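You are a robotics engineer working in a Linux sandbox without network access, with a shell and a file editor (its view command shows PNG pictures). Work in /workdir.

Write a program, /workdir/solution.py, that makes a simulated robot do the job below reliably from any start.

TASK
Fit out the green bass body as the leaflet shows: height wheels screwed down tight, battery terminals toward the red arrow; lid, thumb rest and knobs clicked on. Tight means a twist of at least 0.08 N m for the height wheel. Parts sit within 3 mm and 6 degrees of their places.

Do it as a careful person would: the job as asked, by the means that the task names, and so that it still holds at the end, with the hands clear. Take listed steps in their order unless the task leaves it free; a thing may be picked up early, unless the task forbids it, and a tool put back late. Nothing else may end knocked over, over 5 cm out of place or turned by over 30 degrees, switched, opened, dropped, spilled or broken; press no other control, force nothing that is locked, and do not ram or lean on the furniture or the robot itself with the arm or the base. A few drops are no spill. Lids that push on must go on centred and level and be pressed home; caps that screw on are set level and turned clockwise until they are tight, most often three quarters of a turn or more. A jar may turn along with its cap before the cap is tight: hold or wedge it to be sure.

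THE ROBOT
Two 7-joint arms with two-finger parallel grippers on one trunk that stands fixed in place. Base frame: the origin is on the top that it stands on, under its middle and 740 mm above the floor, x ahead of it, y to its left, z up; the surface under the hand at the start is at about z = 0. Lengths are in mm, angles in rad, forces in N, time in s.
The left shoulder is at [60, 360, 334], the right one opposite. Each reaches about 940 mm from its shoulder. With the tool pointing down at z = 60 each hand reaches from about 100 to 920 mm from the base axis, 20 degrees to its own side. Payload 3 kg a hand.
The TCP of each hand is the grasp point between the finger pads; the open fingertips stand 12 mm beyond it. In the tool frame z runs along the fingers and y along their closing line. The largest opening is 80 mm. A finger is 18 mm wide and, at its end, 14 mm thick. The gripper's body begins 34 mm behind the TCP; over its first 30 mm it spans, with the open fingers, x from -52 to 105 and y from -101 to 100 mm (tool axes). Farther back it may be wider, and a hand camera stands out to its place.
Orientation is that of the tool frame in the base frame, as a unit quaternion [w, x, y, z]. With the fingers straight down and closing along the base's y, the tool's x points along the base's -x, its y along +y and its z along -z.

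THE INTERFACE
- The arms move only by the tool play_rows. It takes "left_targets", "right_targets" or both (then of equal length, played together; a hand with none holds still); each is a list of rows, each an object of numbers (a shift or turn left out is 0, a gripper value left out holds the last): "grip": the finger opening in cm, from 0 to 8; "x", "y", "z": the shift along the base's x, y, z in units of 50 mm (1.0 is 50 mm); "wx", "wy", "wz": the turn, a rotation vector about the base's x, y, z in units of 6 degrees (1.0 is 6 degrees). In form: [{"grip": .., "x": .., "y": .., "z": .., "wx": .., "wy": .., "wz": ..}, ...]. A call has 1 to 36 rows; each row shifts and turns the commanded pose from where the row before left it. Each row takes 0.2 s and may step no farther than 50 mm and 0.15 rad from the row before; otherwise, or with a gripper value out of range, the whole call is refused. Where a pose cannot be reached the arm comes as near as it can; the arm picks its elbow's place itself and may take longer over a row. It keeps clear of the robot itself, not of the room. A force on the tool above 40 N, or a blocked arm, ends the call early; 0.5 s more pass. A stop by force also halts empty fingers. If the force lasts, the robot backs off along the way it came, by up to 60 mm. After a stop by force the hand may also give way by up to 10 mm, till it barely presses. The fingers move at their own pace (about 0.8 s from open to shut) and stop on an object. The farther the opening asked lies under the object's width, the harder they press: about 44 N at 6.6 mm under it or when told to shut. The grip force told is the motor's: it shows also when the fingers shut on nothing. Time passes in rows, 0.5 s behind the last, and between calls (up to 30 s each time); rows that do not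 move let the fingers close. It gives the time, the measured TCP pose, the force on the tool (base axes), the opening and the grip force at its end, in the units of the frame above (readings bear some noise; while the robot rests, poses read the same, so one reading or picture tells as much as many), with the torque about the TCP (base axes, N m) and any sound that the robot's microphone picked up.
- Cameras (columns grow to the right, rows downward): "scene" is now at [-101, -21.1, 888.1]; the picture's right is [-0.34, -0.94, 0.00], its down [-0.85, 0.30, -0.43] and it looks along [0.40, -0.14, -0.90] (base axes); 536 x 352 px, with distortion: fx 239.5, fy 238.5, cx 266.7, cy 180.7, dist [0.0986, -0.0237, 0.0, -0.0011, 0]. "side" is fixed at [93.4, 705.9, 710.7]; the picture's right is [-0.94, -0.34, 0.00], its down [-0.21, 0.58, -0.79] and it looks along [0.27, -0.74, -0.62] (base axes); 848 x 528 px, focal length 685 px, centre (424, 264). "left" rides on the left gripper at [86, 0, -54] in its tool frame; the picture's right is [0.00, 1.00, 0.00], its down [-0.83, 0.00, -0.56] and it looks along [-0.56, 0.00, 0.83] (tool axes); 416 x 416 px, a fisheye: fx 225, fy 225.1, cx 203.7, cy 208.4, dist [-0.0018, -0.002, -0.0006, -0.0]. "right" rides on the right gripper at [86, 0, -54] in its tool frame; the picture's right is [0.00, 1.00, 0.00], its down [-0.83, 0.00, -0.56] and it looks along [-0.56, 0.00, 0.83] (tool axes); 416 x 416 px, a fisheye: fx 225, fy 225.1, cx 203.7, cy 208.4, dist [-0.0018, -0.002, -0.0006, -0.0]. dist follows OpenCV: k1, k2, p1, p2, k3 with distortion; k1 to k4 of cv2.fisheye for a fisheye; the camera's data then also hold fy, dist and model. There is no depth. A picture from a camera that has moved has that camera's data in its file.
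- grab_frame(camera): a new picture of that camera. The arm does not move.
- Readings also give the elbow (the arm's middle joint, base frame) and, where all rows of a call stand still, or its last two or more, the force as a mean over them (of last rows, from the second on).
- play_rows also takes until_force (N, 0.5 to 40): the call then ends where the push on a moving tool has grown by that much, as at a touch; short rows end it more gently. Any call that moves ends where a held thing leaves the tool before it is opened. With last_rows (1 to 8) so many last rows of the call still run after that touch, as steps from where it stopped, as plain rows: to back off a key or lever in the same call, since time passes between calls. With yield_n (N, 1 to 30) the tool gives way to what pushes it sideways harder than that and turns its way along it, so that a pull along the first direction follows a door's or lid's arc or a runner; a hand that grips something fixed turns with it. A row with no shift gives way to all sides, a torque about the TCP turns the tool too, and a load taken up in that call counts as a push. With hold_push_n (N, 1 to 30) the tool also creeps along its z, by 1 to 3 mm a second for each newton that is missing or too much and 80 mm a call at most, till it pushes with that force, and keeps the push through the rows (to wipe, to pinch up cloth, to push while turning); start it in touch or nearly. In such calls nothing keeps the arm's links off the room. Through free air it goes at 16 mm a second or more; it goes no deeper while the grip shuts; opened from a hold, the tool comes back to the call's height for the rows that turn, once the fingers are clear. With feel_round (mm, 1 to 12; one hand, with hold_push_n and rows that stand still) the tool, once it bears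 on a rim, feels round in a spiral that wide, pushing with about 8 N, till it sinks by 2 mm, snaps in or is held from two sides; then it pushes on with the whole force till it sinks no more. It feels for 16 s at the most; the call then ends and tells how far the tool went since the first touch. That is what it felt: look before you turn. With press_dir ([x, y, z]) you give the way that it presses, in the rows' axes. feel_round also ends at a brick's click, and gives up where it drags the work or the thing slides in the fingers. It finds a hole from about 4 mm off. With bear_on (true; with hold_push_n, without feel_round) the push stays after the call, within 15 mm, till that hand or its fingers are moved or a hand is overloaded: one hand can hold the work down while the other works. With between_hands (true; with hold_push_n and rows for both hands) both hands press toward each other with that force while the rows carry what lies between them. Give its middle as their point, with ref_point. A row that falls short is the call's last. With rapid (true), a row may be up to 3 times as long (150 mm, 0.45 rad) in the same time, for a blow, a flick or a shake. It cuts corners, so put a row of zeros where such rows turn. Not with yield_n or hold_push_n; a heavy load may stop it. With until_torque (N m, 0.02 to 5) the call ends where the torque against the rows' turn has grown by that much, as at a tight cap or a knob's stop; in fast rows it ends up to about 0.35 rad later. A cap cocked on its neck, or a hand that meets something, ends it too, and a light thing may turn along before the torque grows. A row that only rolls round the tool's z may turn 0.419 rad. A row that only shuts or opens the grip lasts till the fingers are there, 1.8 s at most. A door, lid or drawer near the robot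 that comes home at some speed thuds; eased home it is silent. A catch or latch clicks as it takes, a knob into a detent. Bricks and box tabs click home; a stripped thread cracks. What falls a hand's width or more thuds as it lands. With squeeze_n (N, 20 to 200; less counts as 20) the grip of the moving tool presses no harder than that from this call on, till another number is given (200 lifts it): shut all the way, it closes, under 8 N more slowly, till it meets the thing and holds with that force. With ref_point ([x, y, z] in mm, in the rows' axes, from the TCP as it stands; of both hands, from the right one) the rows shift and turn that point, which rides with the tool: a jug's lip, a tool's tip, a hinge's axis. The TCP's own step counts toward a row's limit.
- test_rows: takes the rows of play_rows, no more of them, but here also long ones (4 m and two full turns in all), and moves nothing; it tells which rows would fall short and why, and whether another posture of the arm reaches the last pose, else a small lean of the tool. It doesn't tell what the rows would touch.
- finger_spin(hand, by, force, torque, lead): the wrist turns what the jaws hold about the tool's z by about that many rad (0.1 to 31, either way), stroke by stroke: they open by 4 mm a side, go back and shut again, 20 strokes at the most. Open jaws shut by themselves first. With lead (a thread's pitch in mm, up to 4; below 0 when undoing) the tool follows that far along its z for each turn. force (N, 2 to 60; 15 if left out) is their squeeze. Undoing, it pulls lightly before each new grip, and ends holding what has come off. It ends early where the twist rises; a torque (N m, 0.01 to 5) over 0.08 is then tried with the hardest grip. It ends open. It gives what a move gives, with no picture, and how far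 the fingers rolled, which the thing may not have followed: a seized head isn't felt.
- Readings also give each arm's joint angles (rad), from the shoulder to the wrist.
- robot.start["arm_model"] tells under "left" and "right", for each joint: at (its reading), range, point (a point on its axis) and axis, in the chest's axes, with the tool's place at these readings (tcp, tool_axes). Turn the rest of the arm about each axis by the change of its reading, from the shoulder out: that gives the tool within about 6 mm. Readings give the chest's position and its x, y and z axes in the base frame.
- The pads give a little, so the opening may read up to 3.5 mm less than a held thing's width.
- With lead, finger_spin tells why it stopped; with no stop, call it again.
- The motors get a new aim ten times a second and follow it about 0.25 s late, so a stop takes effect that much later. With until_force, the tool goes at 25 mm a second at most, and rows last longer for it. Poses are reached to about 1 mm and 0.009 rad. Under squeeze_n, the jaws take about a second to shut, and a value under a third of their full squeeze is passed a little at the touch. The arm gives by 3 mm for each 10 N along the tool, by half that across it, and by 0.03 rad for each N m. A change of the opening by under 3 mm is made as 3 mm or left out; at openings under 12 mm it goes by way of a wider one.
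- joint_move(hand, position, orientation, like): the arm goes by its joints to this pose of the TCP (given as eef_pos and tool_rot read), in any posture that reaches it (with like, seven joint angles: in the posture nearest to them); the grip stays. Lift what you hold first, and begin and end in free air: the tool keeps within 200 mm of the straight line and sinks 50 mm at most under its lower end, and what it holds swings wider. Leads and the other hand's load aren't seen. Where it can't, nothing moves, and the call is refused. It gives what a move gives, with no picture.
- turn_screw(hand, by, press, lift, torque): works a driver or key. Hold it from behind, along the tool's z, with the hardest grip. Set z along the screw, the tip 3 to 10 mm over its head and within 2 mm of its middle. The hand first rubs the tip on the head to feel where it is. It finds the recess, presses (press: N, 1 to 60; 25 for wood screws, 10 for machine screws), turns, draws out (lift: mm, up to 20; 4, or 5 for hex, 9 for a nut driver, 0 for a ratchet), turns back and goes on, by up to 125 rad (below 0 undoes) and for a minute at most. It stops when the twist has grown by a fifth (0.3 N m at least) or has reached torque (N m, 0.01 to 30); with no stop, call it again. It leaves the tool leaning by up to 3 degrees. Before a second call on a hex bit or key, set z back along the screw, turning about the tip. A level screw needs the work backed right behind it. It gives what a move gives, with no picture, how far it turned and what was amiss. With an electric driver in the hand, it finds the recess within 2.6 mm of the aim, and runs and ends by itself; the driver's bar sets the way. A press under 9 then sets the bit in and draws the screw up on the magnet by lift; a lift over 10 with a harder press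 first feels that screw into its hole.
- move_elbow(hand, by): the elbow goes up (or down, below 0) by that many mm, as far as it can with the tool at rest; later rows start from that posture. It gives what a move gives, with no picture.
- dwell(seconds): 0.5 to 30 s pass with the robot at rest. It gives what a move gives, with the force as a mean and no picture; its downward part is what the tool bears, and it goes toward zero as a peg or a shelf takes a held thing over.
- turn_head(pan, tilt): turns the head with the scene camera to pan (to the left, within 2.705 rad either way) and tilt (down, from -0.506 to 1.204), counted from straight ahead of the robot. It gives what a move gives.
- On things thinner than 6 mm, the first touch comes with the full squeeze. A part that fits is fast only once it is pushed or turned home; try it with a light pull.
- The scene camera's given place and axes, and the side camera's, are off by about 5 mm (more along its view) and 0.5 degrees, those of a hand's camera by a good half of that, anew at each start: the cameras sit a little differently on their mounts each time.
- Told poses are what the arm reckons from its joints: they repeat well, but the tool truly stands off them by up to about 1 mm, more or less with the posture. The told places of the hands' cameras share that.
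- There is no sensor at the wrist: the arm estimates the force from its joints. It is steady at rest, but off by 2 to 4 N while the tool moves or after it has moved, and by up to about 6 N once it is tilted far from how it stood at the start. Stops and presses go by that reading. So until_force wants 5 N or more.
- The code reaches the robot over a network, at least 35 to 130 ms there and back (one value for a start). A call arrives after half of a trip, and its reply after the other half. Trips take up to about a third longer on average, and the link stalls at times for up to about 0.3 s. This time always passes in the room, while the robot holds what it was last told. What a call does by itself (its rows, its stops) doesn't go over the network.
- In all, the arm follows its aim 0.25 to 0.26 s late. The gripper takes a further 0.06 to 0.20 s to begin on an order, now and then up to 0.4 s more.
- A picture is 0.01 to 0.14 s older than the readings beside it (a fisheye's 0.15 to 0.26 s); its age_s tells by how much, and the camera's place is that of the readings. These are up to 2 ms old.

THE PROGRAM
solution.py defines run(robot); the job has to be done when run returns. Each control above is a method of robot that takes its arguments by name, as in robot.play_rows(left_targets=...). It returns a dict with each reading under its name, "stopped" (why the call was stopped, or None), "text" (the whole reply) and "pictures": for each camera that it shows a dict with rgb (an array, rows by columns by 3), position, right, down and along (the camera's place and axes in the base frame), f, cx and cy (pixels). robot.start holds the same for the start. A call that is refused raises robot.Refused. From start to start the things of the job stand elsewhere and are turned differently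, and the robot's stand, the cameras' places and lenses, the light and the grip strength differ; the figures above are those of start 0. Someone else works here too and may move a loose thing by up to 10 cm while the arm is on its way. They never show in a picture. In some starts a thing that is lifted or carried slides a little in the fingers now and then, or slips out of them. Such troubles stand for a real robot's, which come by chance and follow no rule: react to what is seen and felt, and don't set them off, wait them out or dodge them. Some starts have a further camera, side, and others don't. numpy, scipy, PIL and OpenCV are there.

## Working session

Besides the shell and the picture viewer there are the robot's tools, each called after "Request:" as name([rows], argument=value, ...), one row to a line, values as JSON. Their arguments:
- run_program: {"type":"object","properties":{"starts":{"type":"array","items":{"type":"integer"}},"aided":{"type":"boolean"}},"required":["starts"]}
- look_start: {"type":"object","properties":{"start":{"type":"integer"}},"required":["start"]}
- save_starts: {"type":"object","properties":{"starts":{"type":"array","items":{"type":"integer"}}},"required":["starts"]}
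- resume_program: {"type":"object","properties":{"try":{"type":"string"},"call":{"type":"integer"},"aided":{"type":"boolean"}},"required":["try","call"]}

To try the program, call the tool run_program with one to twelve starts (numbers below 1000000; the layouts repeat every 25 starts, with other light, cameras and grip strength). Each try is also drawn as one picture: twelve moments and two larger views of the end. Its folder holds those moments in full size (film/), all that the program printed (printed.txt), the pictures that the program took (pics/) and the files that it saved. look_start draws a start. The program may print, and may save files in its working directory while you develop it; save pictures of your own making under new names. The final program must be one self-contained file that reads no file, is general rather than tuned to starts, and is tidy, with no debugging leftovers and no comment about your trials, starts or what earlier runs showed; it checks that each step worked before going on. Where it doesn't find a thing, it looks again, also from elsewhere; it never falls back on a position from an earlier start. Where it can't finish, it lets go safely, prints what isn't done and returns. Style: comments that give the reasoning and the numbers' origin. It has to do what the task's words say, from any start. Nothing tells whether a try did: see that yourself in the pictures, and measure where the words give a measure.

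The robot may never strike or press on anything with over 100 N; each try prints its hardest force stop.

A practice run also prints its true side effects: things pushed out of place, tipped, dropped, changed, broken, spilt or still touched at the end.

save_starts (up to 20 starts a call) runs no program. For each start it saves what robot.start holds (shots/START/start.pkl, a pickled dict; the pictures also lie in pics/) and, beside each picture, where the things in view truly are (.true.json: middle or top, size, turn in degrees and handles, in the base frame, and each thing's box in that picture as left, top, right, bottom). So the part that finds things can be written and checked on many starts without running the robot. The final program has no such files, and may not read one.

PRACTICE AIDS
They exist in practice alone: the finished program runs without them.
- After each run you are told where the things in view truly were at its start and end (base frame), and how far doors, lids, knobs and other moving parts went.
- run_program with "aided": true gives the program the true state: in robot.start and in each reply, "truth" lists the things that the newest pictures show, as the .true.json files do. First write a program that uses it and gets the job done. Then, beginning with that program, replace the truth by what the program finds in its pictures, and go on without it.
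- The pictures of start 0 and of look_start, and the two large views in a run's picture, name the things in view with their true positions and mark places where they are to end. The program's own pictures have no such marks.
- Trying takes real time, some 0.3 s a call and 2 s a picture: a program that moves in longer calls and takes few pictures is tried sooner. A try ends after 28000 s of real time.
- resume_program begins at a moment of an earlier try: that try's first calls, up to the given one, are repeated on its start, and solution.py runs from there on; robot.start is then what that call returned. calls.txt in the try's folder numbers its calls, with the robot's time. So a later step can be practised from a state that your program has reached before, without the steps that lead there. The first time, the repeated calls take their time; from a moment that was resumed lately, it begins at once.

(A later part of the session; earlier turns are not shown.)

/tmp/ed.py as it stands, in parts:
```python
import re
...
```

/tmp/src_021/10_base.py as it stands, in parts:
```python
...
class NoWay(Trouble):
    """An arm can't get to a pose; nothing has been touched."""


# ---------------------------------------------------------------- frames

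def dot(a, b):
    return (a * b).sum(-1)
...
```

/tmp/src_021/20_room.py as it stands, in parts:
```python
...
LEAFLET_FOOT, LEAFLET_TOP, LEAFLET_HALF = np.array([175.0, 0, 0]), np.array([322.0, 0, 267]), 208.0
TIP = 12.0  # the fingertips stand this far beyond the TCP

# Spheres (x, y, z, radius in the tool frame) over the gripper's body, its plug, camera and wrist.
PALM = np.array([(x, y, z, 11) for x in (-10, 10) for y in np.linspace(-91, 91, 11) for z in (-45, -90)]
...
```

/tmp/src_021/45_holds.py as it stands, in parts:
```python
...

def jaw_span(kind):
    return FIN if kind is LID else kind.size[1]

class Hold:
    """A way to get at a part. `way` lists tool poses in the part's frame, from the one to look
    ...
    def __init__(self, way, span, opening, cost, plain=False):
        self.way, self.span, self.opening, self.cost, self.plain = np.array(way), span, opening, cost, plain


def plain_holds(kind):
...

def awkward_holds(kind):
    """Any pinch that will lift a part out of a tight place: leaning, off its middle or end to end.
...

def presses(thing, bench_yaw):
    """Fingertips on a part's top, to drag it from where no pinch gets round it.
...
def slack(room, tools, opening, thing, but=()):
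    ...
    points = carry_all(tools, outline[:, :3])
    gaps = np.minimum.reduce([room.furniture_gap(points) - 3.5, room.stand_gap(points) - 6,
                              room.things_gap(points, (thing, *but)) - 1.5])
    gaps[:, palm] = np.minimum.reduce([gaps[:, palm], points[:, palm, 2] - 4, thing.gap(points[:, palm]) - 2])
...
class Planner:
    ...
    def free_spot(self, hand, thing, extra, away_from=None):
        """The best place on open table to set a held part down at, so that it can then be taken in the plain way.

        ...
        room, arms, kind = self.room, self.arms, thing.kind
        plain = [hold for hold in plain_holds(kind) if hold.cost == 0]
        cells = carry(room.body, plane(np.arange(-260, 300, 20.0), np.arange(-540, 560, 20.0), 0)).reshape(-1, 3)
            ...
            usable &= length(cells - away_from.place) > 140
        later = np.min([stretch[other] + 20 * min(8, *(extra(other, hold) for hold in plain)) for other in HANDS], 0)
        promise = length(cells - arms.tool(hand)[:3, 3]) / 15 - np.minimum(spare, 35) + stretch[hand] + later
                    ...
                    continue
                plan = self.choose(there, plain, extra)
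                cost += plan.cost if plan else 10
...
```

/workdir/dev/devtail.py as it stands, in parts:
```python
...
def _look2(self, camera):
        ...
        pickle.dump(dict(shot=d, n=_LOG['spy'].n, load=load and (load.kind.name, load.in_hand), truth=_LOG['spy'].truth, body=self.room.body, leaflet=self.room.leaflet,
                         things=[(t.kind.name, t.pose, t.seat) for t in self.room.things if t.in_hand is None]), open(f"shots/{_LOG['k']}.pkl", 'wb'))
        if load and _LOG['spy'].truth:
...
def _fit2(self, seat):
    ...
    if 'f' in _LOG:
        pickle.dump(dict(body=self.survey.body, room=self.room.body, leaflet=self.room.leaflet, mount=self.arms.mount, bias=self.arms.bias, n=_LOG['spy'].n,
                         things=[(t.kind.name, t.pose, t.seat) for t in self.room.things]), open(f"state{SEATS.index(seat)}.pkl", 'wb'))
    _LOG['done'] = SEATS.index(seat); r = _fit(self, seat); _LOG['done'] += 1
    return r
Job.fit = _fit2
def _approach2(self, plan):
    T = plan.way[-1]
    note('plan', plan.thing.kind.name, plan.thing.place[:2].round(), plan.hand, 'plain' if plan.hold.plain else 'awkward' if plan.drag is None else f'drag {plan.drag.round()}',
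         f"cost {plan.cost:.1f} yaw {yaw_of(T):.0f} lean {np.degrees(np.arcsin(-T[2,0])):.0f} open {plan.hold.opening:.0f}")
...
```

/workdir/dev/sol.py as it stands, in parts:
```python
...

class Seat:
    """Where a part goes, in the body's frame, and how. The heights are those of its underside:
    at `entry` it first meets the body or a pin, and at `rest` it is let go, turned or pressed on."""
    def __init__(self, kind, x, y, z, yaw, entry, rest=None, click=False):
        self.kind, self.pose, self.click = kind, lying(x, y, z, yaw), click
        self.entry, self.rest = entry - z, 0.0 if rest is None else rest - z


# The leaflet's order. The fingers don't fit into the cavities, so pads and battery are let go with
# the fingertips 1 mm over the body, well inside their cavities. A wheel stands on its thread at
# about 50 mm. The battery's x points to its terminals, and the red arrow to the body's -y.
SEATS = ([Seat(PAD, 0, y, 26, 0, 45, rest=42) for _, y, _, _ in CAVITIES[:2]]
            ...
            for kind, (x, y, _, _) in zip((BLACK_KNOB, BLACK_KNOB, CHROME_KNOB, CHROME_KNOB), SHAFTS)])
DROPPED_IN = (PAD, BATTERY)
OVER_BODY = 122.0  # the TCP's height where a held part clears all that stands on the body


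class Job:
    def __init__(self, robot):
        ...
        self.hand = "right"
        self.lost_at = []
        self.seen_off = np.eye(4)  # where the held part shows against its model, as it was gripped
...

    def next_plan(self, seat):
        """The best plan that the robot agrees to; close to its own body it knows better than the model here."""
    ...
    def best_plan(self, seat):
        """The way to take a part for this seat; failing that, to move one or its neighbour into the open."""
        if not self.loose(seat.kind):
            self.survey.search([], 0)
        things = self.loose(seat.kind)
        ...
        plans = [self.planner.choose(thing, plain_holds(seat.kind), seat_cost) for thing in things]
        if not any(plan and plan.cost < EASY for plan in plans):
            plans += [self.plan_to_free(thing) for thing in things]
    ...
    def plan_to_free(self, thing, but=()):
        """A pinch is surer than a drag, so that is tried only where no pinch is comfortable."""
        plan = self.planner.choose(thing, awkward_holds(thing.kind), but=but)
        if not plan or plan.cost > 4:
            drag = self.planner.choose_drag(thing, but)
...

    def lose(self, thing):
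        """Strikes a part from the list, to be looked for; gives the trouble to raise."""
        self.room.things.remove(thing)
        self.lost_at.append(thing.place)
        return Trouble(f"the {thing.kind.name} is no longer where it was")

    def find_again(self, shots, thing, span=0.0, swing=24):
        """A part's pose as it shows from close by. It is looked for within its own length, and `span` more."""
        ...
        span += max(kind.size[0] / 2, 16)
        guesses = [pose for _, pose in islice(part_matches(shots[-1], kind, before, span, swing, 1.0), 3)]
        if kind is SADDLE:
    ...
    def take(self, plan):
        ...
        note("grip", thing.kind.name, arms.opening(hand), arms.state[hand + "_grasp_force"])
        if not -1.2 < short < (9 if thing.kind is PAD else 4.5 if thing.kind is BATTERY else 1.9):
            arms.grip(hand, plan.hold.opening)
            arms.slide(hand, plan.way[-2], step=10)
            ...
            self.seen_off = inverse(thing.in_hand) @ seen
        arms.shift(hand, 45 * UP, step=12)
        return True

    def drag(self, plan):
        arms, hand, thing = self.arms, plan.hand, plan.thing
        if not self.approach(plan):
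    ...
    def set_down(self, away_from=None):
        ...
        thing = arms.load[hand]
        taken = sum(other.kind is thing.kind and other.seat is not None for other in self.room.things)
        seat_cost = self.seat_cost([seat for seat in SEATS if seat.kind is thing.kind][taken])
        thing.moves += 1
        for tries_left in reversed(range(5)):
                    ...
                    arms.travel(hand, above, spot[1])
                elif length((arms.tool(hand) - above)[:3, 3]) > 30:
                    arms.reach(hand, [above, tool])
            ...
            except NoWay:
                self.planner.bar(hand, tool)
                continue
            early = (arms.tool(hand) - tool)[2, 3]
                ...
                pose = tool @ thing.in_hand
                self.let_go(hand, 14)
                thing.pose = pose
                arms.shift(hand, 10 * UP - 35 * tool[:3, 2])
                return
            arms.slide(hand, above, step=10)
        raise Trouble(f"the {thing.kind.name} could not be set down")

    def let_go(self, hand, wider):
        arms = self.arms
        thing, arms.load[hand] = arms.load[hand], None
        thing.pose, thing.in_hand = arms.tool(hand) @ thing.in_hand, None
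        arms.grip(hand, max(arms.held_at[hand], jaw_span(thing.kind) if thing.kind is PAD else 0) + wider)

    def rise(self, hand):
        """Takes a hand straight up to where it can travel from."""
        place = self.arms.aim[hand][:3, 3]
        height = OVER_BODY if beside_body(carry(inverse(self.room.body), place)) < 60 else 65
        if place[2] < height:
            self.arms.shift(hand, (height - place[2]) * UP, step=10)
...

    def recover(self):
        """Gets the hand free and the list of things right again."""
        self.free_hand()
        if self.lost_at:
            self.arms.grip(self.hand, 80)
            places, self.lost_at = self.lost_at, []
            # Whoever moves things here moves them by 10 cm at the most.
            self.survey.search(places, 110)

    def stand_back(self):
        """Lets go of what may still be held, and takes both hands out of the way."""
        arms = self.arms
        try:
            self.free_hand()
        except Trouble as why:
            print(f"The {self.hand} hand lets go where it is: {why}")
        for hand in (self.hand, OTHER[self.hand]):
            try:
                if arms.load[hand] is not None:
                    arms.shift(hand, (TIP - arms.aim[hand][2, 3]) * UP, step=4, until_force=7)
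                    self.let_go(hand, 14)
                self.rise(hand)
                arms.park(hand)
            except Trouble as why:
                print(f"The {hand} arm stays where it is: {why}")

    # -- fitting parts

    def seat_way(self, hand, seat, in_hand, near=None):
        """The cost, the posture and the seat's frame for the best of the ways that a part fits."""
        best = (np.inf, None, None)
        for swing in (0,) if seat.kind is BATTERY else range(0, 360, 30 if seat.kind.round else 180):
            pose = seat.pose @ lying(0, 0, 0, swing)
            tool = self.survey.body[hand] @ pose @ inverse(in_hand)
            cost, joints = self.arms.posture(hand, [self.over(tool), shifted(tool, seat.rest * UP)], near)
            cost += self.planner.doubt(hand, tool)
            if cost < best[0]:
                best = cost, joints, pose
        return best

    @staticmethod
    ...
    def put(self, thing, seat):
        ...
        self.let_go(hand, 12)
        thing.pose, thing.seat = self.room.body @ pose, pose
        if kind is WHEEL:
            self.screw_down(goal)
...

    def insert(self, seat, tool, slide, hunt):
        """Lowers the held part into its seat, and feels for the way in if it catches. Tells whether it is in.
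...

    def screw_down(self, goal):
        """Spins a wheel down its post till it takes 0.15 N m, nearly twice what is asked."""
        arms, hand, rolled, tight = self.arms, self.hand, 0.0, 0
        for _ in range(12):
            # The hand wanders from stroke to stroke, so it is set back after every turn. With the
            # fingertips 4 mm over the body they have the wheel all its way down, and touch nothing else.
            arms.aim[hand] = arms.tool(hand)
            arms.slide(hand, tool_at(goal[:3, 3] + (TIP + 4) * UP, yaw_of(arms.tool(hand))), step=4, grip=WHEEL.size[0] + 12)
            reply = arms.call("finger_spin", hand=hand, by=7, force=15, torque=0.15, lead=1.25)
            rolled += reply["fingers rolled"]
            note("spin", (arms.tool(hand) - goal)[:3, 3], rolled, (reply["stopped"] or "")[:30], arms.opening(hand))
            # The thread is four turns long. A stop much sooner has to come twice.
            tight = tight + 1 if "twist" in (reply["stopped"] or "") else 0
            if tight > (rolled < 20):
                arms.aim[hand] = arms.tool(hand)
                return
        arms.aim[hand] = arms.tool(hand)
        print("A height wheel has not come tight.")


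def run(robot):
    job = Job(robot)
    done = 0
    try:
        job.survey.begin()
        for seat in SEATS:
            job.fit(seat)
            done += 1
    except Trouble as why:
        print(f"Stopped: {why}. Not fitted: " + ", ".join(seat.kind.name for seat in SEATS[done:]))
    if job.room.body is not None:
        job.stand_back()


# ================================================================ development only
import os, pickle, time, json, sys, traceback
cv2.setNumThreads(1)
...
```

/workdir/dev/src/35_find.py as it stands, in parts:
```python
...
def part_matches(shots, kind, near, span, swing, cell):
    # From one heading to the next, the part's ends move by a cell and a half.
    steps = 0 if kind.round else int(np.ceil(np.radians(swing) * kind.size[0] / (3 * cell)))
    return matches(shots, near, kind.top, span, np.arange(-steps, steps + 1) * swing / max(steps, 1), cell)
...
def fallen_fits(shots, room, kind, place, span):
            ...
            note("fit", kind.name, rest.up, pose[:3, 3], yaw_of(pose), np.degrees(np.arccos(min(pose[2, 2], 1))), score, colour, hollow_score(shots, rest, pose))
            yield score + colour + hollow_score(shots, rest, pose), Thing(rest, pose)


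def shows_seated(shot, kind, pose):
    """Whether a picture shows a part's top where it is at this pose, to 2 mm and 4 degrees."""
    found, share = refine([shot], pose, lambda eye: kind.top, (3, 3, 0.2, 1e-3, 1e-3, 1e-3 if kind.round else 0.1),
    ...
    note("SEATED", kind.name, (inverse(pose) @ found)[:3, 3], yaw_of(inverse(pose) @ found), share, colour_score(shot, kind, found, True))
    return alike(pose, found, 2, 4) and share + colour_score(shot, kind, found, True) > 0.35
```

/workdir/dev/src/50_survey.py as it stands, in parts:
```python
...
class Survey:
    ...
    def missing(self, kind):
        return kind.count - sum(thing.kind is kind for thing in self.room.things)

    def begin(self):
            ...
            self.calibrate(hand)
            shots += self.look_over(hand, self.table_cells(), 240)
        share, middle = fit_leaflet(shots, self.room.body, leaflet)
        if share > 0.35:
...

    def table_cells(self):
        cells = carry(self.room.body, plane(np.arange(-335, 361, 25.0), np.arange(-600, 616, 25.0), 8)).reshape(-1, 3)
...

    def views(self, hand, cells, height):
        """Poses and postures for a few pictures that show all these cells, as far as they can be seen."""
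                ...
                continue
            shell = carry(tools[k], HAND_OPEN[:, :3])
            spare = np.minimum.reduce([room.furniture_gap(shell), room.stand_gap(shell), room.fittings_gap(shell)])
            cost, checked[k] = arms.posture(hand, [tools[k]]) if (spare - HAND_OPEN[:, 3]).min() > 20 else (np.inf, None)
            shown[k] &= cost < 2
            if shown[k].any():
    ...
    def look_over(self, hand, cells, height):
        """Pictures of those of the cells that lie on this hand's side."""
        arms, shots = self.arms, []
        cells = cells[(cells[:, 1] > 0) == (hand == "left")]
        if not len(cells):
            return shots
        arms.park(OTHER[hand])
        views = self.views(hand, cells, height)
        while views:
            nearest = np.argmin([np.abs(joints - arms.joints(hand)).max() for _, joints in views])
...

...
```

```bash
cd /workdir/dev; cat > /tmp/e2.py <<'EOF'
import sys; sys.path.insert(0,'/tmp')
from ed import *
sub('35_find.py','np.radians(swing) * kind.size[0] / (3 * cell)','np.radians(swing) * kind.size[:2].max() / (3 * cell)')
# ---- holds
between('45_holds.py','def jaw_span','class Hold','''def jaw_span(kind, yaw=0):
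    """What the jaws close on, with the hand at this heading to the part. The battery's terminals stand out by 4 mm."""
    if yaw % 180 and not kind.round:
        return kind.size[0] + 4 * (kind.upright is BATTERY)
    return FIN if kind is LID else kind.size[1]


''')
sub('45_holds.py','''self.cost, self.plain = np.array(way), span, opening, cost, plain
''','''self.cost, self.plain = np.array(way), span, opening, cost, plain
        self.release = None  # where it tips the part over: the tool's pose to let go in, from the part's new frame
''')
between('45_holds.py','def awkward_holds','def presses','''def awkward_holds(thing):
    """Any pinch that will lift a part out of a tight place: leaning, off its middle or end to end.

    The leans end where the camera (28 degrees) or the plug on the other side comes down to the table."""
    kind, holds = thing.kind, []
    long_side = kind.size[0] if kind is not LID else 27.0
    sides = [(yaw, x) for yaw in range(0, 360, 15 if kind.round else 180)
             for x in ([0] if long_side < 25 else np.linspace(-1, 1, 7) * (long_side / 2 - 7))]
    if not kind.round and kind.size[0] < 65:
        sides += [(90, 0), (270, 0)]
    # Among the fittings on the body there may be room only for a pinch by the top 4 mm.
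    deepest = min(kind.grip - TIP, 6)
    depths = (deepest, kind.shoulder - 4) if thing.on_body and kind.shoulder > deepest + 6 else (deepest,)
    for (yaw, x), lean, play, depth in product(sides, (0, 10, 19, 27, -12, -25, -38), (7, 3.5), depths):
        span, height = jaw_span(kind, yaw), depth + 3 * abs(np.sin(np.radians(lean)))
        holds.append(Hold(leaning_way(np.array([x, 0, height]), yaw, lean, 6), span, span + 2 * play,
                          abs(lean) / 60 + abs(x) / 60 + (7 - play) / 6 + (depth - deepest) / 6))
    return holds


def tipping_holds(kind):
    """For a part that lies on its side or head: a pinch with the hand leaning as far as it can to one
    side, to let go with it leaning to the other. From those 74 degrees the part falls onto its next face."""
    holds = []
    if kind.up[2]:
        ways = range(0, 360, 30) if kind.round else (90, 270) if kind.size[0] > 30 else (0, 90, 180, 270)
    else:
        ways = [round(np.degrees(np.arctan2(kind.up[1], kind.up[0])))]
    for way, (about, lean, later), play in product(ways, ((0, -45, 29), (180, 29, -45)), (7, 3.5)):
        yaw, span = way + about, jaw_span(kind, way)
        hold = Hold(leaning_way((2 + 3 * abs(np.sin(np.radians(lean)))) * UP, yaw, lean, 6), span, span + 2 * play, (7 - play) / 6)
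        # It is set down on the edge between the two faces, unless the fingertips would get there first.
        middle = carry(inverse(hold.way[-1]), kind.height / 2 * UP)
        height = (jaw_span(kind, way + 90) * np.sin(np.radians(74)) + kind.height * np.cos(np.radians(74))) / 2
        tool = tool_at((0, 0, 0), yaw, later)
        tool = shifted(tool, height * UP - carry(tool, middle))
        hold.release = shifted(tool, max(1.5 - carry(tool, [(-9, 0, TIP), (9, 0, TIP)])[:, 2].min(), 0) * UP)
        holds.append(hold)
    return holds


def proper_holds(kind):
    """The holds that bring a part nearer to its seat."""
    return plain_holds(kind) if kind is kind.upright else tipping_holds(kind)


''')
sub('45_holds.py','''    gaps = np.minimum.reduce([room.furniture_gap(points) - 3.5, room.stand_gap(points) - 6,
''','''    # Where the part lies on the body, the fingertips have to go down to that.
    raised = points + 4 * thing.on_body * UP
    gaps = np.minimum.reduce([room.furniture_gap(raised) - 3.5, room.stand_gap(points) - 6,
''')
sub('45_holds.py','''so that it can then be taken in the plain way.''','''so that it can then be taken in a proper way.''')
sub('45_holds.py','''        plain = [hold for hold in plain_holds(kind) if hold.cost == 0]''','''        proper = [hold for hold in proper_holds(kind) if hold.cost == 0]''')
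sub('45_holds.py','for hold in plain))','for hold in proper))')
sub('45_holds.py','self.choose(there, plain, extra)','self.choose(there, proper, extra)')

# ---- survey
sub('50_survey.py','''            shots += self.look_over(hand, self.table_cells(), 240)
''','''            cells = self.table_cells()
            side = self.look_over(hand, cells, 240)
            self.arms.wood[hand] = tint(np.vstack([shot.colours(cells[in_view(carry(inverse(shot.pose), cells))]) for shot in side]))
            shots += side
''')
between('50_survey.py','    def table_cells','    def views','''    def table_cells(self, and_body=False):
        """Points over the bare table, and over the body and its mat if wanted."""
        cells = plane(np.arange(-335, 361, 25.0), np.arange(-600, 616, 25.0), 8).reshape(-1, 3)
        inner = and_body & (np.abs(cells[:, :2]) <= MAT).all(1)
        cells[beside_body(cells) < 0, 2] += BODY_TOP
        cells = carry(self.room.body, cells)
        return cells[(self.room.open_table(cells) | inner) & (cells[:, 0] > -10)]

    def spare(self, tool):
        """How far the open hand at a pose is from all that is fixed."""
        room, shell = self.room, carry(tool, HAND_OPEN[:, :3])
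        return (np.minimum.reduce([room.furniture_gap(shell), room.stand_gap(shell), room.fittings_gap(shell)]) - HAND_OPEN[:, 3]).min()

''')
between('50_survey.py','            shell = carry(tools[k], HAND_OPEN','            shown[k] &= cost','''            cost, checked[k] = arms.posture(hand, [tools[k]]) if self.spare(tools[k]) > 20 else (np.inf, None)
''')
between('50_survey.py','        arms, shots = self.arms, []\n        cells = cells[(cells','        while views:','''        cells = cells[(cells[:, 1] > 0) == (hand == "left")]
        if not len(cells):
            return []
        self.arms.park(OTHER[hand])
        return self.take_views(hand, self.views(hand, cells, height))

    def look_with_both(self, cells, height):
        """Pictures of these cells; the hand that is out already goes first."""
        hands = sorted(HANDS, key=lambda hand: np.abs(self.arms.joints(hand) - PARKED[hand])[:6].max() < 0.1)
        return [shot for hand in hands for shot in self.look_over(hand, cells, height)]

    def take_views(self, hand, views):
        arms, shots = self.arms, []
''')
between('50_survey.py','            hands = sorted(HANDS, key=lambda hand: np.abs(self.arms.joints(hand) - PARKED[hand])[:6].max() < 0.1)\n            places',None,'''            places, radius = self.take_stock(self.look_with_both(wanted, height))[:6], 0

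    # -- parts that have fallen

    def views_round(self, hand, place):
        """Up to four views from different sides that show the flanks of a part at this place as well as its top."""
        arms, room, options, views = self.arms, self.room, [], []
        low = OVER_BODY if beside_body(carry(inverse(room.body), place)) < 60 else 75
        for yaw in range(0, 360, 30):
            for extra, (ahead, height) in enumerate(((10, low), (45, low + 10), (0, low + 50), (-20, low + 90))):
                tool = tool_at(place * [1, 1, 0] + turn("z", yaw) @ [ahead, 0, height], yaw)
                cost, joints = arms.posture(hand, [tool]) if self.spare(tool) > 10 else (np.inf, None)
                if cost < 3 and room.sight(carry(tool, MOUNT[:3, 3]), place[None] + 8 * UP, arms.links(hand, joints))[0]:
                    options.append((cost + extra, yaw, tool, joints))
                    break
        for _, yaw, tool, joints in sorted(options, key=lambda option: option[0]):
            if all(abs(wrap(yaw - yaw_of(other))) > 75 for other, _ in views):
                views.append((tool, joints))
        return views

    def inspect(self, kind, place, span):
        """Looks at one place from all sides, and lists the part that lies within `span` of it. Tells whether one does."""
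        hands = sorted(HANDS, key=lambda hand: length(SHOULDER[hand] - place))
        for hand in hands:
            views = self.views_round(hand, place)
            if len(views) > (2 if hand == hands[0] and abs(place[1]) < 150 else 0):
                self.arms.park(OTHER[hand])
                if self.arms.opening(hand) < 78:
                    self.arms.grip(hand, 80)
                shots = self.take_views(hand, views)
                if shots:
                    break
        else:
            return False
        score, thing = max(fallen_fits(shots, self.room, kind, place, span), key=lambda fit: fit[0], default=(0, None))
        note("INSPECT", kind.name, place, len(shots), score, thing and (thing.kind.up, thing.place, yaw_of(thing.pose)))
        if score > LIKELY:
            thing.fell = thing.kind is not kind or thing.place[2] > 0
            self.room.things.append(thing)
        return score > LIKELY

    def find_fallen(self, kind, place):
        """Looks for a part that may lie any way up, and on the body too: ever farther from where it fell."""
        cells, tried = self.table_cells(and_body=True), [place]
        if self.inspect(kind, place, 40):
            return
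        for radius, height in ((110, 190), (260, 220), (2000, 230), (2000, 170)):
            shots = self.look_with_both(cells[length((cells - place)[:, :2]) < radius], height)
            fresh = [spot for spot in glimpses(shots, self.room, kind) if length(spot - np.array(tried)).min() > 10]
            for spot in fresh[:3]:
                tried.append(spot)
                if self.inspect(kind, spot, 25):
                    return
''')
EOF
python /tmp/e2.py; grep -n "OVER_BODY =" src/*.py
```

```text
src/60_job.py:27:OVER_BODY = 122.0  # the TCP's height where a held part clears all that stands on the body
```

```bash
cd /workdir/dev; cat > /tmp/e3.py <<'EOF'
import sys; sys.path.insert(0,'/tmp')
from ed import *
sub('60_job.py','''OVER_BODY = 122.0  # the TCP's height where a held part clears all that stands on the body
''','')
sub('20_room.py','''TIP = 12.0  # the fingertips stand this far beyond the TCP
''','''TIP = 12.0  # the fingertips stand this far beyond the TCP
OVER_BODY = 122.0  # the TCP's height where a held part clears all that stands on the body
''')
between('50_survey.py','    def inspect(',None,'''    def inspect(self, kind, place, span):
        """Looks at one place from all sides. Gives the part of this kind that lies within `span` of it, or None."""
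        views = {hand: self.views_round(hand, place) for hand in HANDS}
        for hand in sorted(HANDS, key=lambda hand: (len(views[hand]) < 3, length(SHOULDER[hand] - place))):
            self.arms.park(OTHER[hand])
            if self.arms.opening(hand) < 78:
                self.arms.grip(hand, 80)
            shots = self.take_views(hand, views[hand])
            if shots:
                score, thing = max(fallen_fits(shots, self.room, kind, place, span), key=lambda fit: fit[0], default=(0, None))
                note("INSPECT", kind.name, place, len(shots), score, thing and (thing.kind.up, thing.place, yaw_of(thing.pose)))
                return thing if score > LIKELY else None
        return None

    def find_fallen(self, kind, place):
        """Looks for a part that may lie any way up, and on the body too, ever farther from where it fell."""
        cells, tried = self.table_cells(and_body=True), [place]
        thing = self.inspect(kind, place, 40)
        for radius, height in ((110, 190), (260, 220), (2000, 230), (2000, 170)):
            if thing is None:
                shots = self.look_with_both(cells[length((cells - place)[:, :2]) < radius], height)
                spots = [spot for spot in glimpses(shots, self.room, kind) if length(spot - np.array(tried)).min() > 10][:3]
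                tried += spots
                thing = next(filter(None, (self.inspect(kind, spot, 25) for spot in spots)), None)
        return thing
''')
sub('35_find.py','''            yield score + colour + hollow_score(shots, rest, pose), Thing(rest, pose)
''','''            thing = Thing(rest, pose)
            thing.fell = rest is not kind or pose[2, 3] != 0
            yield score + colour + hollow_score(shots, rest, pose), thing
''')
sub('35_find.py','''def shows_seated(shot, kind, pose):
    """Whether a picture shows a part's top where it is at this pose, to 2 mm and 4 degrees."""''','''def shows_seated(shot, kind, pose, play):
    """Whether a picture shows a part's top where it is at this pose, to `play` mm and 6 degrees."""''')
sub('35_find.py','alike(pose, found, 2, 4)','alike(pose, found, play, 6)')

between('60_job.py','        self.entry, self.rest =','\n\n# The leaflet','''        self.entry, self.rest = entry - z, 0.0 if rest is None else rest - z
        self.play = 4.0 if kind in DROPPED_IN else 2.0  # how far off a part may show that lies in it
        self.fastened = click or kind is WHEEL
''')
sub('60_job.py','''DROPPED_IN = (PAD, BATTERY)
''','')
sub('60_job.py','''class Seat:
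''','''DROPPED_IN = (PAD, BATTERY)


class Seat:
''')
between('60_job.py','        self.lost_at = []','    def next_plan','''        self.todo = list(SEATS)
        self.lost = []  # things that have to be looked for
        self.seen_off = np.eye(4)  # where the held part shows against its model, as it was gripped

    def fit(self, seat):
        """Gets one part into its seat, whatever has to be put right on the way."""
        for attempt in range(30):
            if attempt % 10 == 0:
                self.planner.barred.clear()
            try:
                self.recover()
                if seat not in self.todo:
                    return
                plan = self.next_plan(seat)
                if plan.drag is not None:
                    self.drag(plan)
                elif self.take(plan):
                    if plan.hold.plain:
                        self.put(plan.thing, seat)
                    else:
                        self.set_down(plan.frees)
            except Trouble as why:
                print(f"{seat.kind.name}: {why}")
        raise Hopeless(f"the {seat.kind.name} would not go into its place")

    def loose(self, kind=None):
        return [thing for thing in self.room.things if thing.seat is None and kind in (None, thing.kind.upright)]

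    def tick_off(self, thing, seat, pose):
        thing.pose, thing.seat, thing.fell = self.room.body @ pose, pose, False
        self.todo.remove(seat)

''')
between('60_job.py','        if not self.loose(seat.kind):\n','        if not any(plan and plan.cost < EASY','''        # A fallen part may be in the way of the others, so it goes first. From the body it goes by way of the table.
        things = [thing for thing in self.loose(seat.kind) if thing.fell] or self.loose(seat.kind)
        seat_cost = self.seat_cost(seat)
        plans = [self.planner.choose(thing, proper_holds(thing.kind), seat_cost) for thing in things
                 if thing.kind is not seat.kind or not thing.fell]
''')
sub('60_job.py','''        plan = self.planner.choose(thing, awkward_holds(thing.kind), but=but)
        if not plan or plan.cost > 4:''','''        plan = self.planner.choose(thing, awkward_holds(thing), but=but)
        if (not plan or plan.cost > 4) and not thing.on_body:''')
between('60_job.py','    def lose(','    def find_again','''    def lose(self, thing):
        """Strikes a part from the list, to be looked for; gives the trouble to raise."""
        self.room.things.remove(thing)
        self.lost.append(thing)
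        return Trouble(f"the {thing.kind.name} is no longer where it was")

''')
sub('60_job.py','part_matches(shots[-1], kind','part_matches(shots[-1:], kind',2)
between('60_job.py','        if not -1.2 < short','            arms.grip(hand, plan.hold.opening)','''        # Pad and battery give a little, and a fallen saddle's three sizes are too alike to be sure of.
        give = 9 if thing.kind is PAD else 4.5 if thing.kind.upright is BATTERY else 1.9
        if not -1.2 - 2.7 * thing.fell < short < give + 2.7 * thing.fell:
''')
sub('60_job.py','''        arms.shift(hand, 45 * UP, step=12)
        return True
''','''        arms.shift(hand, 45 * UP, step=12)
        if plan.hold.release is not None:
            thing.kind, thing.in_hand = thing.kind.upright, inverse(plan.hold.release)
        return True
''')
between('60_job.py','        taken = sum(','        thing.moves += 1','''        seat_cost = self.seat_cost(next(seat for seat in self.todo if seat.kind is thing.kind.upright))
''')
sub('60_job.py','''                elif length((arms.tool(hand) - above)[:3, 3]) > 30:''','''                elif not np.allclose(arms.tool(hand), above, atol=0.5, rtol=0.1):''')
sub('60_job.py','''                arms.shift(hand, 10 * UP - 35 * tool[:3, 2])
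                return
''','''                arms.shift(hand, 10 * UP - 35 * tool[:3, 2])
                if thing.fell:
                    self.lose(thing)
                return
''')
between('60_job.py','    def let_go(','    def rise(','''    def let_go(self, hand, wider):
        """Takes the press off the held part and opens the jaws by `wider`."""
        arms = self.arms
        thing, arms.load[hand] = arms.load[hand], None
        thing.pose, thing.in_hand = arms.tool(hand) @ thing.in_hand, None
        press = (arms.tool(hand) - arms.aim[hand])[2, 3]
        if press > 0.8:
            arms.shift(hand, press * UP, pressing=True)
        arms.grip(hand, max(arms.held_at[hand], jaw_span(thing.kind) if thing.kind is PAD else 0) + wider)

''')
sub('60_job.py','''            self.let_go(hand, 14)
            self.lose(thing)
        self.rise(hand)''','''            self.let_go(hand, 14)
            thing.fell = True
            self.lose(thing)
        self.rise(hand)''')
between('60_job.py','    def recover(','    def stand_back','''    def recover(self):
        """Gets the hand free and the list of things right again."""
        self.free_hand()
        while self.lost:
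            thing, kind = self.lost[0], self.lost[0].kind.upright
            self.arms.grip(self.hand, 80)
            if not thing.fell:
                # Whoever moves things here moves them by 10 cm at the most.
                self.survey.search([thing.place], 110)
            if self.survey.missing(kind) and not self.fell_into_seat(thing):
                self.take_up(kind, thing.place)
            self.lost.pop(0)
        if self.todo and not self.loose(self.todo[0].kind):
            self.survey.search([], 0)
            if not self.loose(self.todo[0].kind):
                self.take_up(self.todo[0].kind, self.room.body[:3, 3])

    def take_up(self, kind, place):
        """Finds a part that may have fallen, and lists it; as fitted, if it lies in a seat where that is all it has to do."""
        thing = self.survey.find_fallen(kind, place)
        if thing is None:
            raise Hopeless(f"a {kind.name} is not to be found")
        self.room.things.append(thing)
        for seat in self.todo:
            if not seat.fastened and self.lies_in(thing, seat):
                return self.tick_off(thing, seat, seat.pose)

    def lies_in(self, thing, seat):
        off = inverse(self.room.body @ seat.pose) @ thing.pose
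        return (thing.kind is seat.kind and length(off[:3, 3]) < seat.play + 1 and off[2, 2] > 0.998
                and abs(wrap(yaw_of(off), 360 if seat.kind is BATTERY else 180)) < 6)

    def fell_into_seat(self, thing):
        """A pad or the battery that fell over its cavity may be in it, which only a look from straight above shows."""
        arms, hand, kind = self.arms, self.hand, thing.kind
        for seat in self.todo if kind in DROPPED_IN else ():
            if seat.kind is kind and length(((self.room.body @ seat.pose)[:3, 3] - thing.place)[:2]) < 40:
                in_hand = inverse(plain_holds(kind)[0].way[-1])
                for hold in (in_hand, in_hand @ lying(0, 0, 0, 180)):
                    _, joints, pose = self.seat_way(hand, seat, hold, arms.joints(hand))
                    if joints is not None:
                        arms.travel(hand, self.over(self.survey.body[hand] @ pose @ inverse(hold)), joints)
                        shot = arms.look(hand)
                        if not shows_seated(shot, kind, self.seat_frame(shot, hand, seat) @ pose, seat.play):
                            return False
                        self.room.things.append(thing)
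                        self.tick_off(thing, seat, pose)
                        return True
        return False

''')
sub('60_job.py','''            cost += self.planner.doubt(hand, tool)
            if cost < best[0]:''','''            cost += self.planner.doubt(hand, tool)
            if seat.kind is WHEEL:
                # Folded up close to its base, an arm wanders by several millimetres as it spins.
                cost += max(370 - length((tool[:3, 3] - SHOULDER[hand])[:2]), 0) / 10
            if cost < best[0]:''')
sub('60_job.py','''            self.planner.bar(hand, tool)
            raise Trouble("it would not go home")''','''            # It may not be the right way up after all, so it is to be looked at once it is back on the table.
            self.planner.bar(hand, tool)
            thing.fell = True
            raise Trouble("it would not go home")''')
between('60_job.py','        thing.pose, thing.seat = self.room.body @ pose, pose\n        if kind is WHEEL','    def insert(','''        self.tick_off(thing, seat, pose)
        if kind is WHEEL:
            self.screw_down(goal)
        arms.slide(hand, self.above(arms.aim[hand]), step=12)
        # A snap or the twist has proved what is fastened. The rest may have jumped as the jaws opened.
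        if not seat.fastened:
            arms.slide(hand, self.over(tool), grip=80)
            if not shows_seated(arms.look(hand), kind, goal, seat.play):
                self.check_again(thing, seat)

    def check_again(self, thing, seat):
        """Looks at a fitted part from all sides, and opens its seat again if it shows elsewhere."""
        self.room.things.remove(thing)
        try:
            found = self.survey.inspect(seat.kind, thing.place, 40)
            if found and not self.lies_in(found, seat):
                thing = found
                self.todo.insert(0, seat)
        finally:
            self.room.things.append(thing)

''')
between('60_job.py','    def screw_down',None,'''    def screw_down(self, goal):
        """Spins a wheel down its post till it takes 0.15 N m, nearly twice what is asked."""
        arms, hand, rolled, tight = self.arms, self.hand, 0.0, 0
        for _ in range(24):
            try:
                # The hand wanders from stroke to stroke, so it is set back after every half turn. With the
                # fingertips 4 mm over the body they have the wheel all its way down, and touch nothing else.
                if arms.opening(hand) < WHEEL.size[0] + 5:
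                    arms.grip(hand, WHEEL.size[0] + 12)
                arms.aim[hand] = arms.tool(hand)
                arms.slide(hand, tool_at(goal[:3, 3] + (TIP + 4) * UP, yaw_of(arms.tool(hand))), step=4, grip=WHEEL.size[0] + 12)
                reply = arms.call("finger_spin", hand=hand, by=3.5, force=15, torque=0.15, lead=1.25)
            except Trouble as why:
                print(f"height wheel: {why}")
                continue
            arms.aim[hand] = arms.tool(hand)
            rolled += reply["fingers rolled"]
            note("spin", (arms.tool(hand) - goal)[:3, 3], rolled, (reply["stopped"] or "")[:30], arms.opening(hand))
            # The thread is four turns long. A stop much sooner has to come twice.
            tight = tight + 1 if "twist" in (reply["stopped"] or "") else 0
            if tight > (rolled < 20):
                return
        print("Not done: a height wheel has not come tight.")


def run(robot):
    job = Job(robot)
    try:
        job.survey.begin()
        while job.todo:
            job.fit(job.todo[0])
    except (Trouble, Hopeless) as why:
        print(f"Stopped: {why}. Not fitted: " + ", ".join(seat.kind.name for seat in job.todo))
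    if job.room.body is not None:
        job.stand_back()
''')
sub('10_base.py','''    """An arm can't get to a pose; nothing has been touched."""
''','''    """An arm can't get to a pose; nothing has been touched."""


class Hopeless(Exception):
    """All that could be tried has been."""
''')
sub('50_survey.py','sum(thing.kind is kind for thing','sum(thing.kind.upright is kind for thing')
sub('50_survey.py','if thing.seat is None]:','if thing.seat is None and not thing.fell]:')
EOF
python /tmp/e3.py; ./build.sh; python -c "
import sol
for k in sol.KINDS:
    for r in k.rests[1:]:
        hs=sol.tipping_holds(r); print(k.name,r.size,r.up,len(hs),[(h.span,h.release[:3,3].round(1).tolist()) for h in hs[:4:2]])
"; python -m pyflakes sol.py 2>/dev/null | head
```

```text
height wheel [ 8.  22.4 22.4] [1. 0. 0.] 4 [(np.float64(22.4), [-4.3, 0.0, 16.4]), (np.float64(22.4), [-5.3, 0.0, 16.3])]
saddle [15.  15.7 13. ] [1. 0. 0.] 4 [(np.float64(15.7), [-8.8, 0.0, 16.4]), (np.float64(15.7), [-9.8, 0.0, 16.3])]
saddle [13.  15.  15.7] [ 0. -1.  0.] 4 [(np.float64(13.0), [-0.0, 7.5, 16.4]), (np.float64(13.0), [0.0, 8.5, 16.3])]
saddle [13.  15.7 15. ] [ 0.  0. -1.] 16 [(np.float64(15.7), [-7.8, 0.0, 16.4]), (np.float64(15.7), [-8.8, 0.0, 16.3])]
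thumb rest [64.  15.5 15. ] [ 0. -1.  0.] 4 [(np.float64(64.0), [-0.0, 7.8, 16.4]), (np.float64(64.0), [0.0, 8.8, 16.3])]
thumb rest [64.  15.  15.5] [ 0. -0. -1.] 8 [(np.float64(64.0), [-0.0, -7.6, 16.4]), (np.float64(64.0), [-0.0, -8.6, 16.3])]
battery [45. 17. 26.] [ 0. -1.  0.] 4 [(np.float64(49.0), [-0.0, 2.5, 16.9]), (np.float64(49.0), [0.0, 3.6, 16.3])]
black knob [18.  19.4 19.4] [1. 0. 0.] 4 [(np.float64(19.4), [-5.7, 0.0, 17.4]), (np.float64(19.4), [-6.7, 0.0, 16.3])]
black knob [19.4 19.4 18. ] [ 0.  0. -1.] 48 [(np.float64(19.4), [-6.4, 0.0, 18.0]), (np.float64(19.4), [-7.4, 0.0, 16.3])]
chrome knob [18.  19.4 19.4] [1. 0. 0.] 4 [(np.float64(19.4), [-5.7, 0.0, 17.4]), (np.float64(19.4), [-6.7, 0.0, 16.3])]
chrome knob [19.4 19.4 18. ] [ 0.  0. -1.] 48 [(np.float64(19.4), [-6.4, 0.0, 18.0]), (np.float64(19.4), [-7.4, 0.0, 16.3])]
```

```bash
cd /workdir/dev; cat > /tmp/e4.py <<'EOF'
import sys; sys.path.insert(0,'/tmp')
from ed import *
sub('60_job.py','''        for attempt in range(30):
            if attempt % 10 == 0:
                self.planner.barred.clear()
            try:
                self.recover()
''','''        troubled, self.misfits = False, 0
        for attempt in range(30):
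            if attempt % 10 == 0:
                self.planner.barred.clear()
            try:
                if troubled:
                    self.free_hand()
                troubled = False
                self.find_lost()
                if self.misfits > 3:
                    break
''')
sub('60_job.py','''                print(f"{seat.kind.name}: {why}")
''','''                print(f"{seat.kind.name}: {why}")
                troubled = True
''')
sub('60_job.py','''        self.lost = []  # things that have to be looked for
''','''        self.lost = []  # things that have to be looked for
        self.misfits = 0  # how often the present seat has not taken a part
''')
sub('60_job.py','''            thing.fell = True
            raise Trouble("it would not go home")''','''            thing.fell, self.misfits = True, self.misfits + 1
            raise Trouble("it would not go home")''')
sub('60_job.py','''    def recover(self):
        """Gets the hand free and the list of things right again."""
        self.free_hand()
''','''    def find_lost(self):
        """Gets the list of things right again."""
''')
sub('60_job.py','''        for seat in self.todo if kind in DROPPED_IN else ():''','''        for seat in self.todo if thing.fell and kind in DROPPED_IN else ():''')
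sub('60_job.py','''                in_hand = inverse(plain_holds(kind)[0].way[-1])
''','''                arms.park(OTHER[hand])
                in_hand = inverse(plain_holds(kind)[0].way[-1])
''')
EOF
python /tmp/e4.py
python - <<'EOF'
p='/workdir/dev/devtail.py'; s=open(p).read()
s=s.replace("bias=self.arms.bias, n=","bias=self.arms.bias, wood=self.arms.wood, n=")
s=s.replace("""    _LOG['done'] = SEATS.index(seat); r = _fit(self, seat); _LOG['done'] += 1
    return r""","""    try: return _fit(self, seat)
    finally: _LOG['done'] = len(SEATS) - len(self.todo)""")
s=s.replace("'plain' if plan.hold.plain else","'plain' if plan.hold.plain else 'tip' if plan.hold.release is not None else")
s=s.replace("things=[(t.kind.name, t.pose, t.seat) for t in self.room.things if t.in_hand is None])","things=[(t.kind.name, t.pose, t.seat, t.kind.upright.rests.index(t.kind) if t.kind in t.kind.upright.rests else 0) for t in self.room.things if t.in_hand is None])")
s=s.replace("def run(robot):","""_inspect = Survey.inspect
def _inspect2(self, kind, place, span):
    k0 = _LOG.get('k', 0); r = _inspect(self, kind, place, span)
    if 'f' in _LOG:
        true = None
        if _LOG['spy'].truth:
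            known = [t.place for t in self.room.things if t.in_hand is None]
            free = [t for t in _LOG['spy'].truth if not any(length((t['centre'] - p)[:2]) < 5 and abs(t['centre'][2] - p[2]) < 12 for p in known) and max(t['size']) < 130]
            true = min(free, key=lambda t: length((t['centre'] - np.array(place))[:2]), default=None)
        note('TRUE', true and (true['name'], np.array(true['centre']), 'yaw', true['yaw'], 'tilt', true['tilt']), 'FOUND', r and (r.kind.up, carry(r.pose, r.kind.height / 2 * UP), round(yaw_of(r.pose))))
        _LOG.setdefault('insp', []).append(dict(kind=kind.name, place=place, span=span, shots=list(range(k0 + 1, _LOG['k'] + 1)), true=true, found=r and (kind.rests.index(r.kind), r.pose)))
        pickle.dump(_LOG['insp'], open('inspections.pkl', 'wb'))
    return r
Survey.inspect = _inspect2
def run(robot):""")
open(p,'w').write(s)
EOF
cat > /tmp/xa.py <<'EOF'

def _experiment(robot):
    job = Job(robot); job.survey.begin()
    def step(thing, kind):
        plan = job.planner.choose(thing, tipping_holds(kind))
        if plan is None: note('no tipping plan'); return False
        job.arms.park(OTHER[plan.hand])
        if job.take(plan):
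            thing.fell = True; job.set_down(); job.find_lost(); return True
        return False
    for kind in (SADDLE, BLACK_KNOB, CHROME_KNOB, THUMB_REST, BATTERY, WHEEL):
        note('=====', kind.name)
        try:
            things = job.loose(kind)
            fake = copy(kind); fake.up = np.array([0., -1, 0]) if kind.size[0] > 30 or kind is SADDLE and robot.start['left_eef_pos'][0] * 10 % 2 < 1 else np.array([1., 0, 0])
            plans = [job.planner.choose(t, tipping_holds(fake)) for t in things]
            if not any(plans): note('skip'); continue
            thing = min(filter(None, plans), key=lambda p: p.cost).thing
            if not step(thing, fake): continue
            thing = job.room.things[-1]
            if kind.hollow is not None and not thing.kind.up[2]:
                fake = copy(thing.kind); fake.up = -fake.up
                step(thing, fake)
            for _ in range(4):
                thing = job.room.things[-1]
                if thing.kind is kind or thing.kind.upright is not kind: break
                step(thing, thing.kind)
        except Trouble as why:
            print(why); job.free_hand(); job.find_lost()
    job.stand_back()
EOF
./build.sh run /tmp/xa.py
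```

```text
(no output)
```

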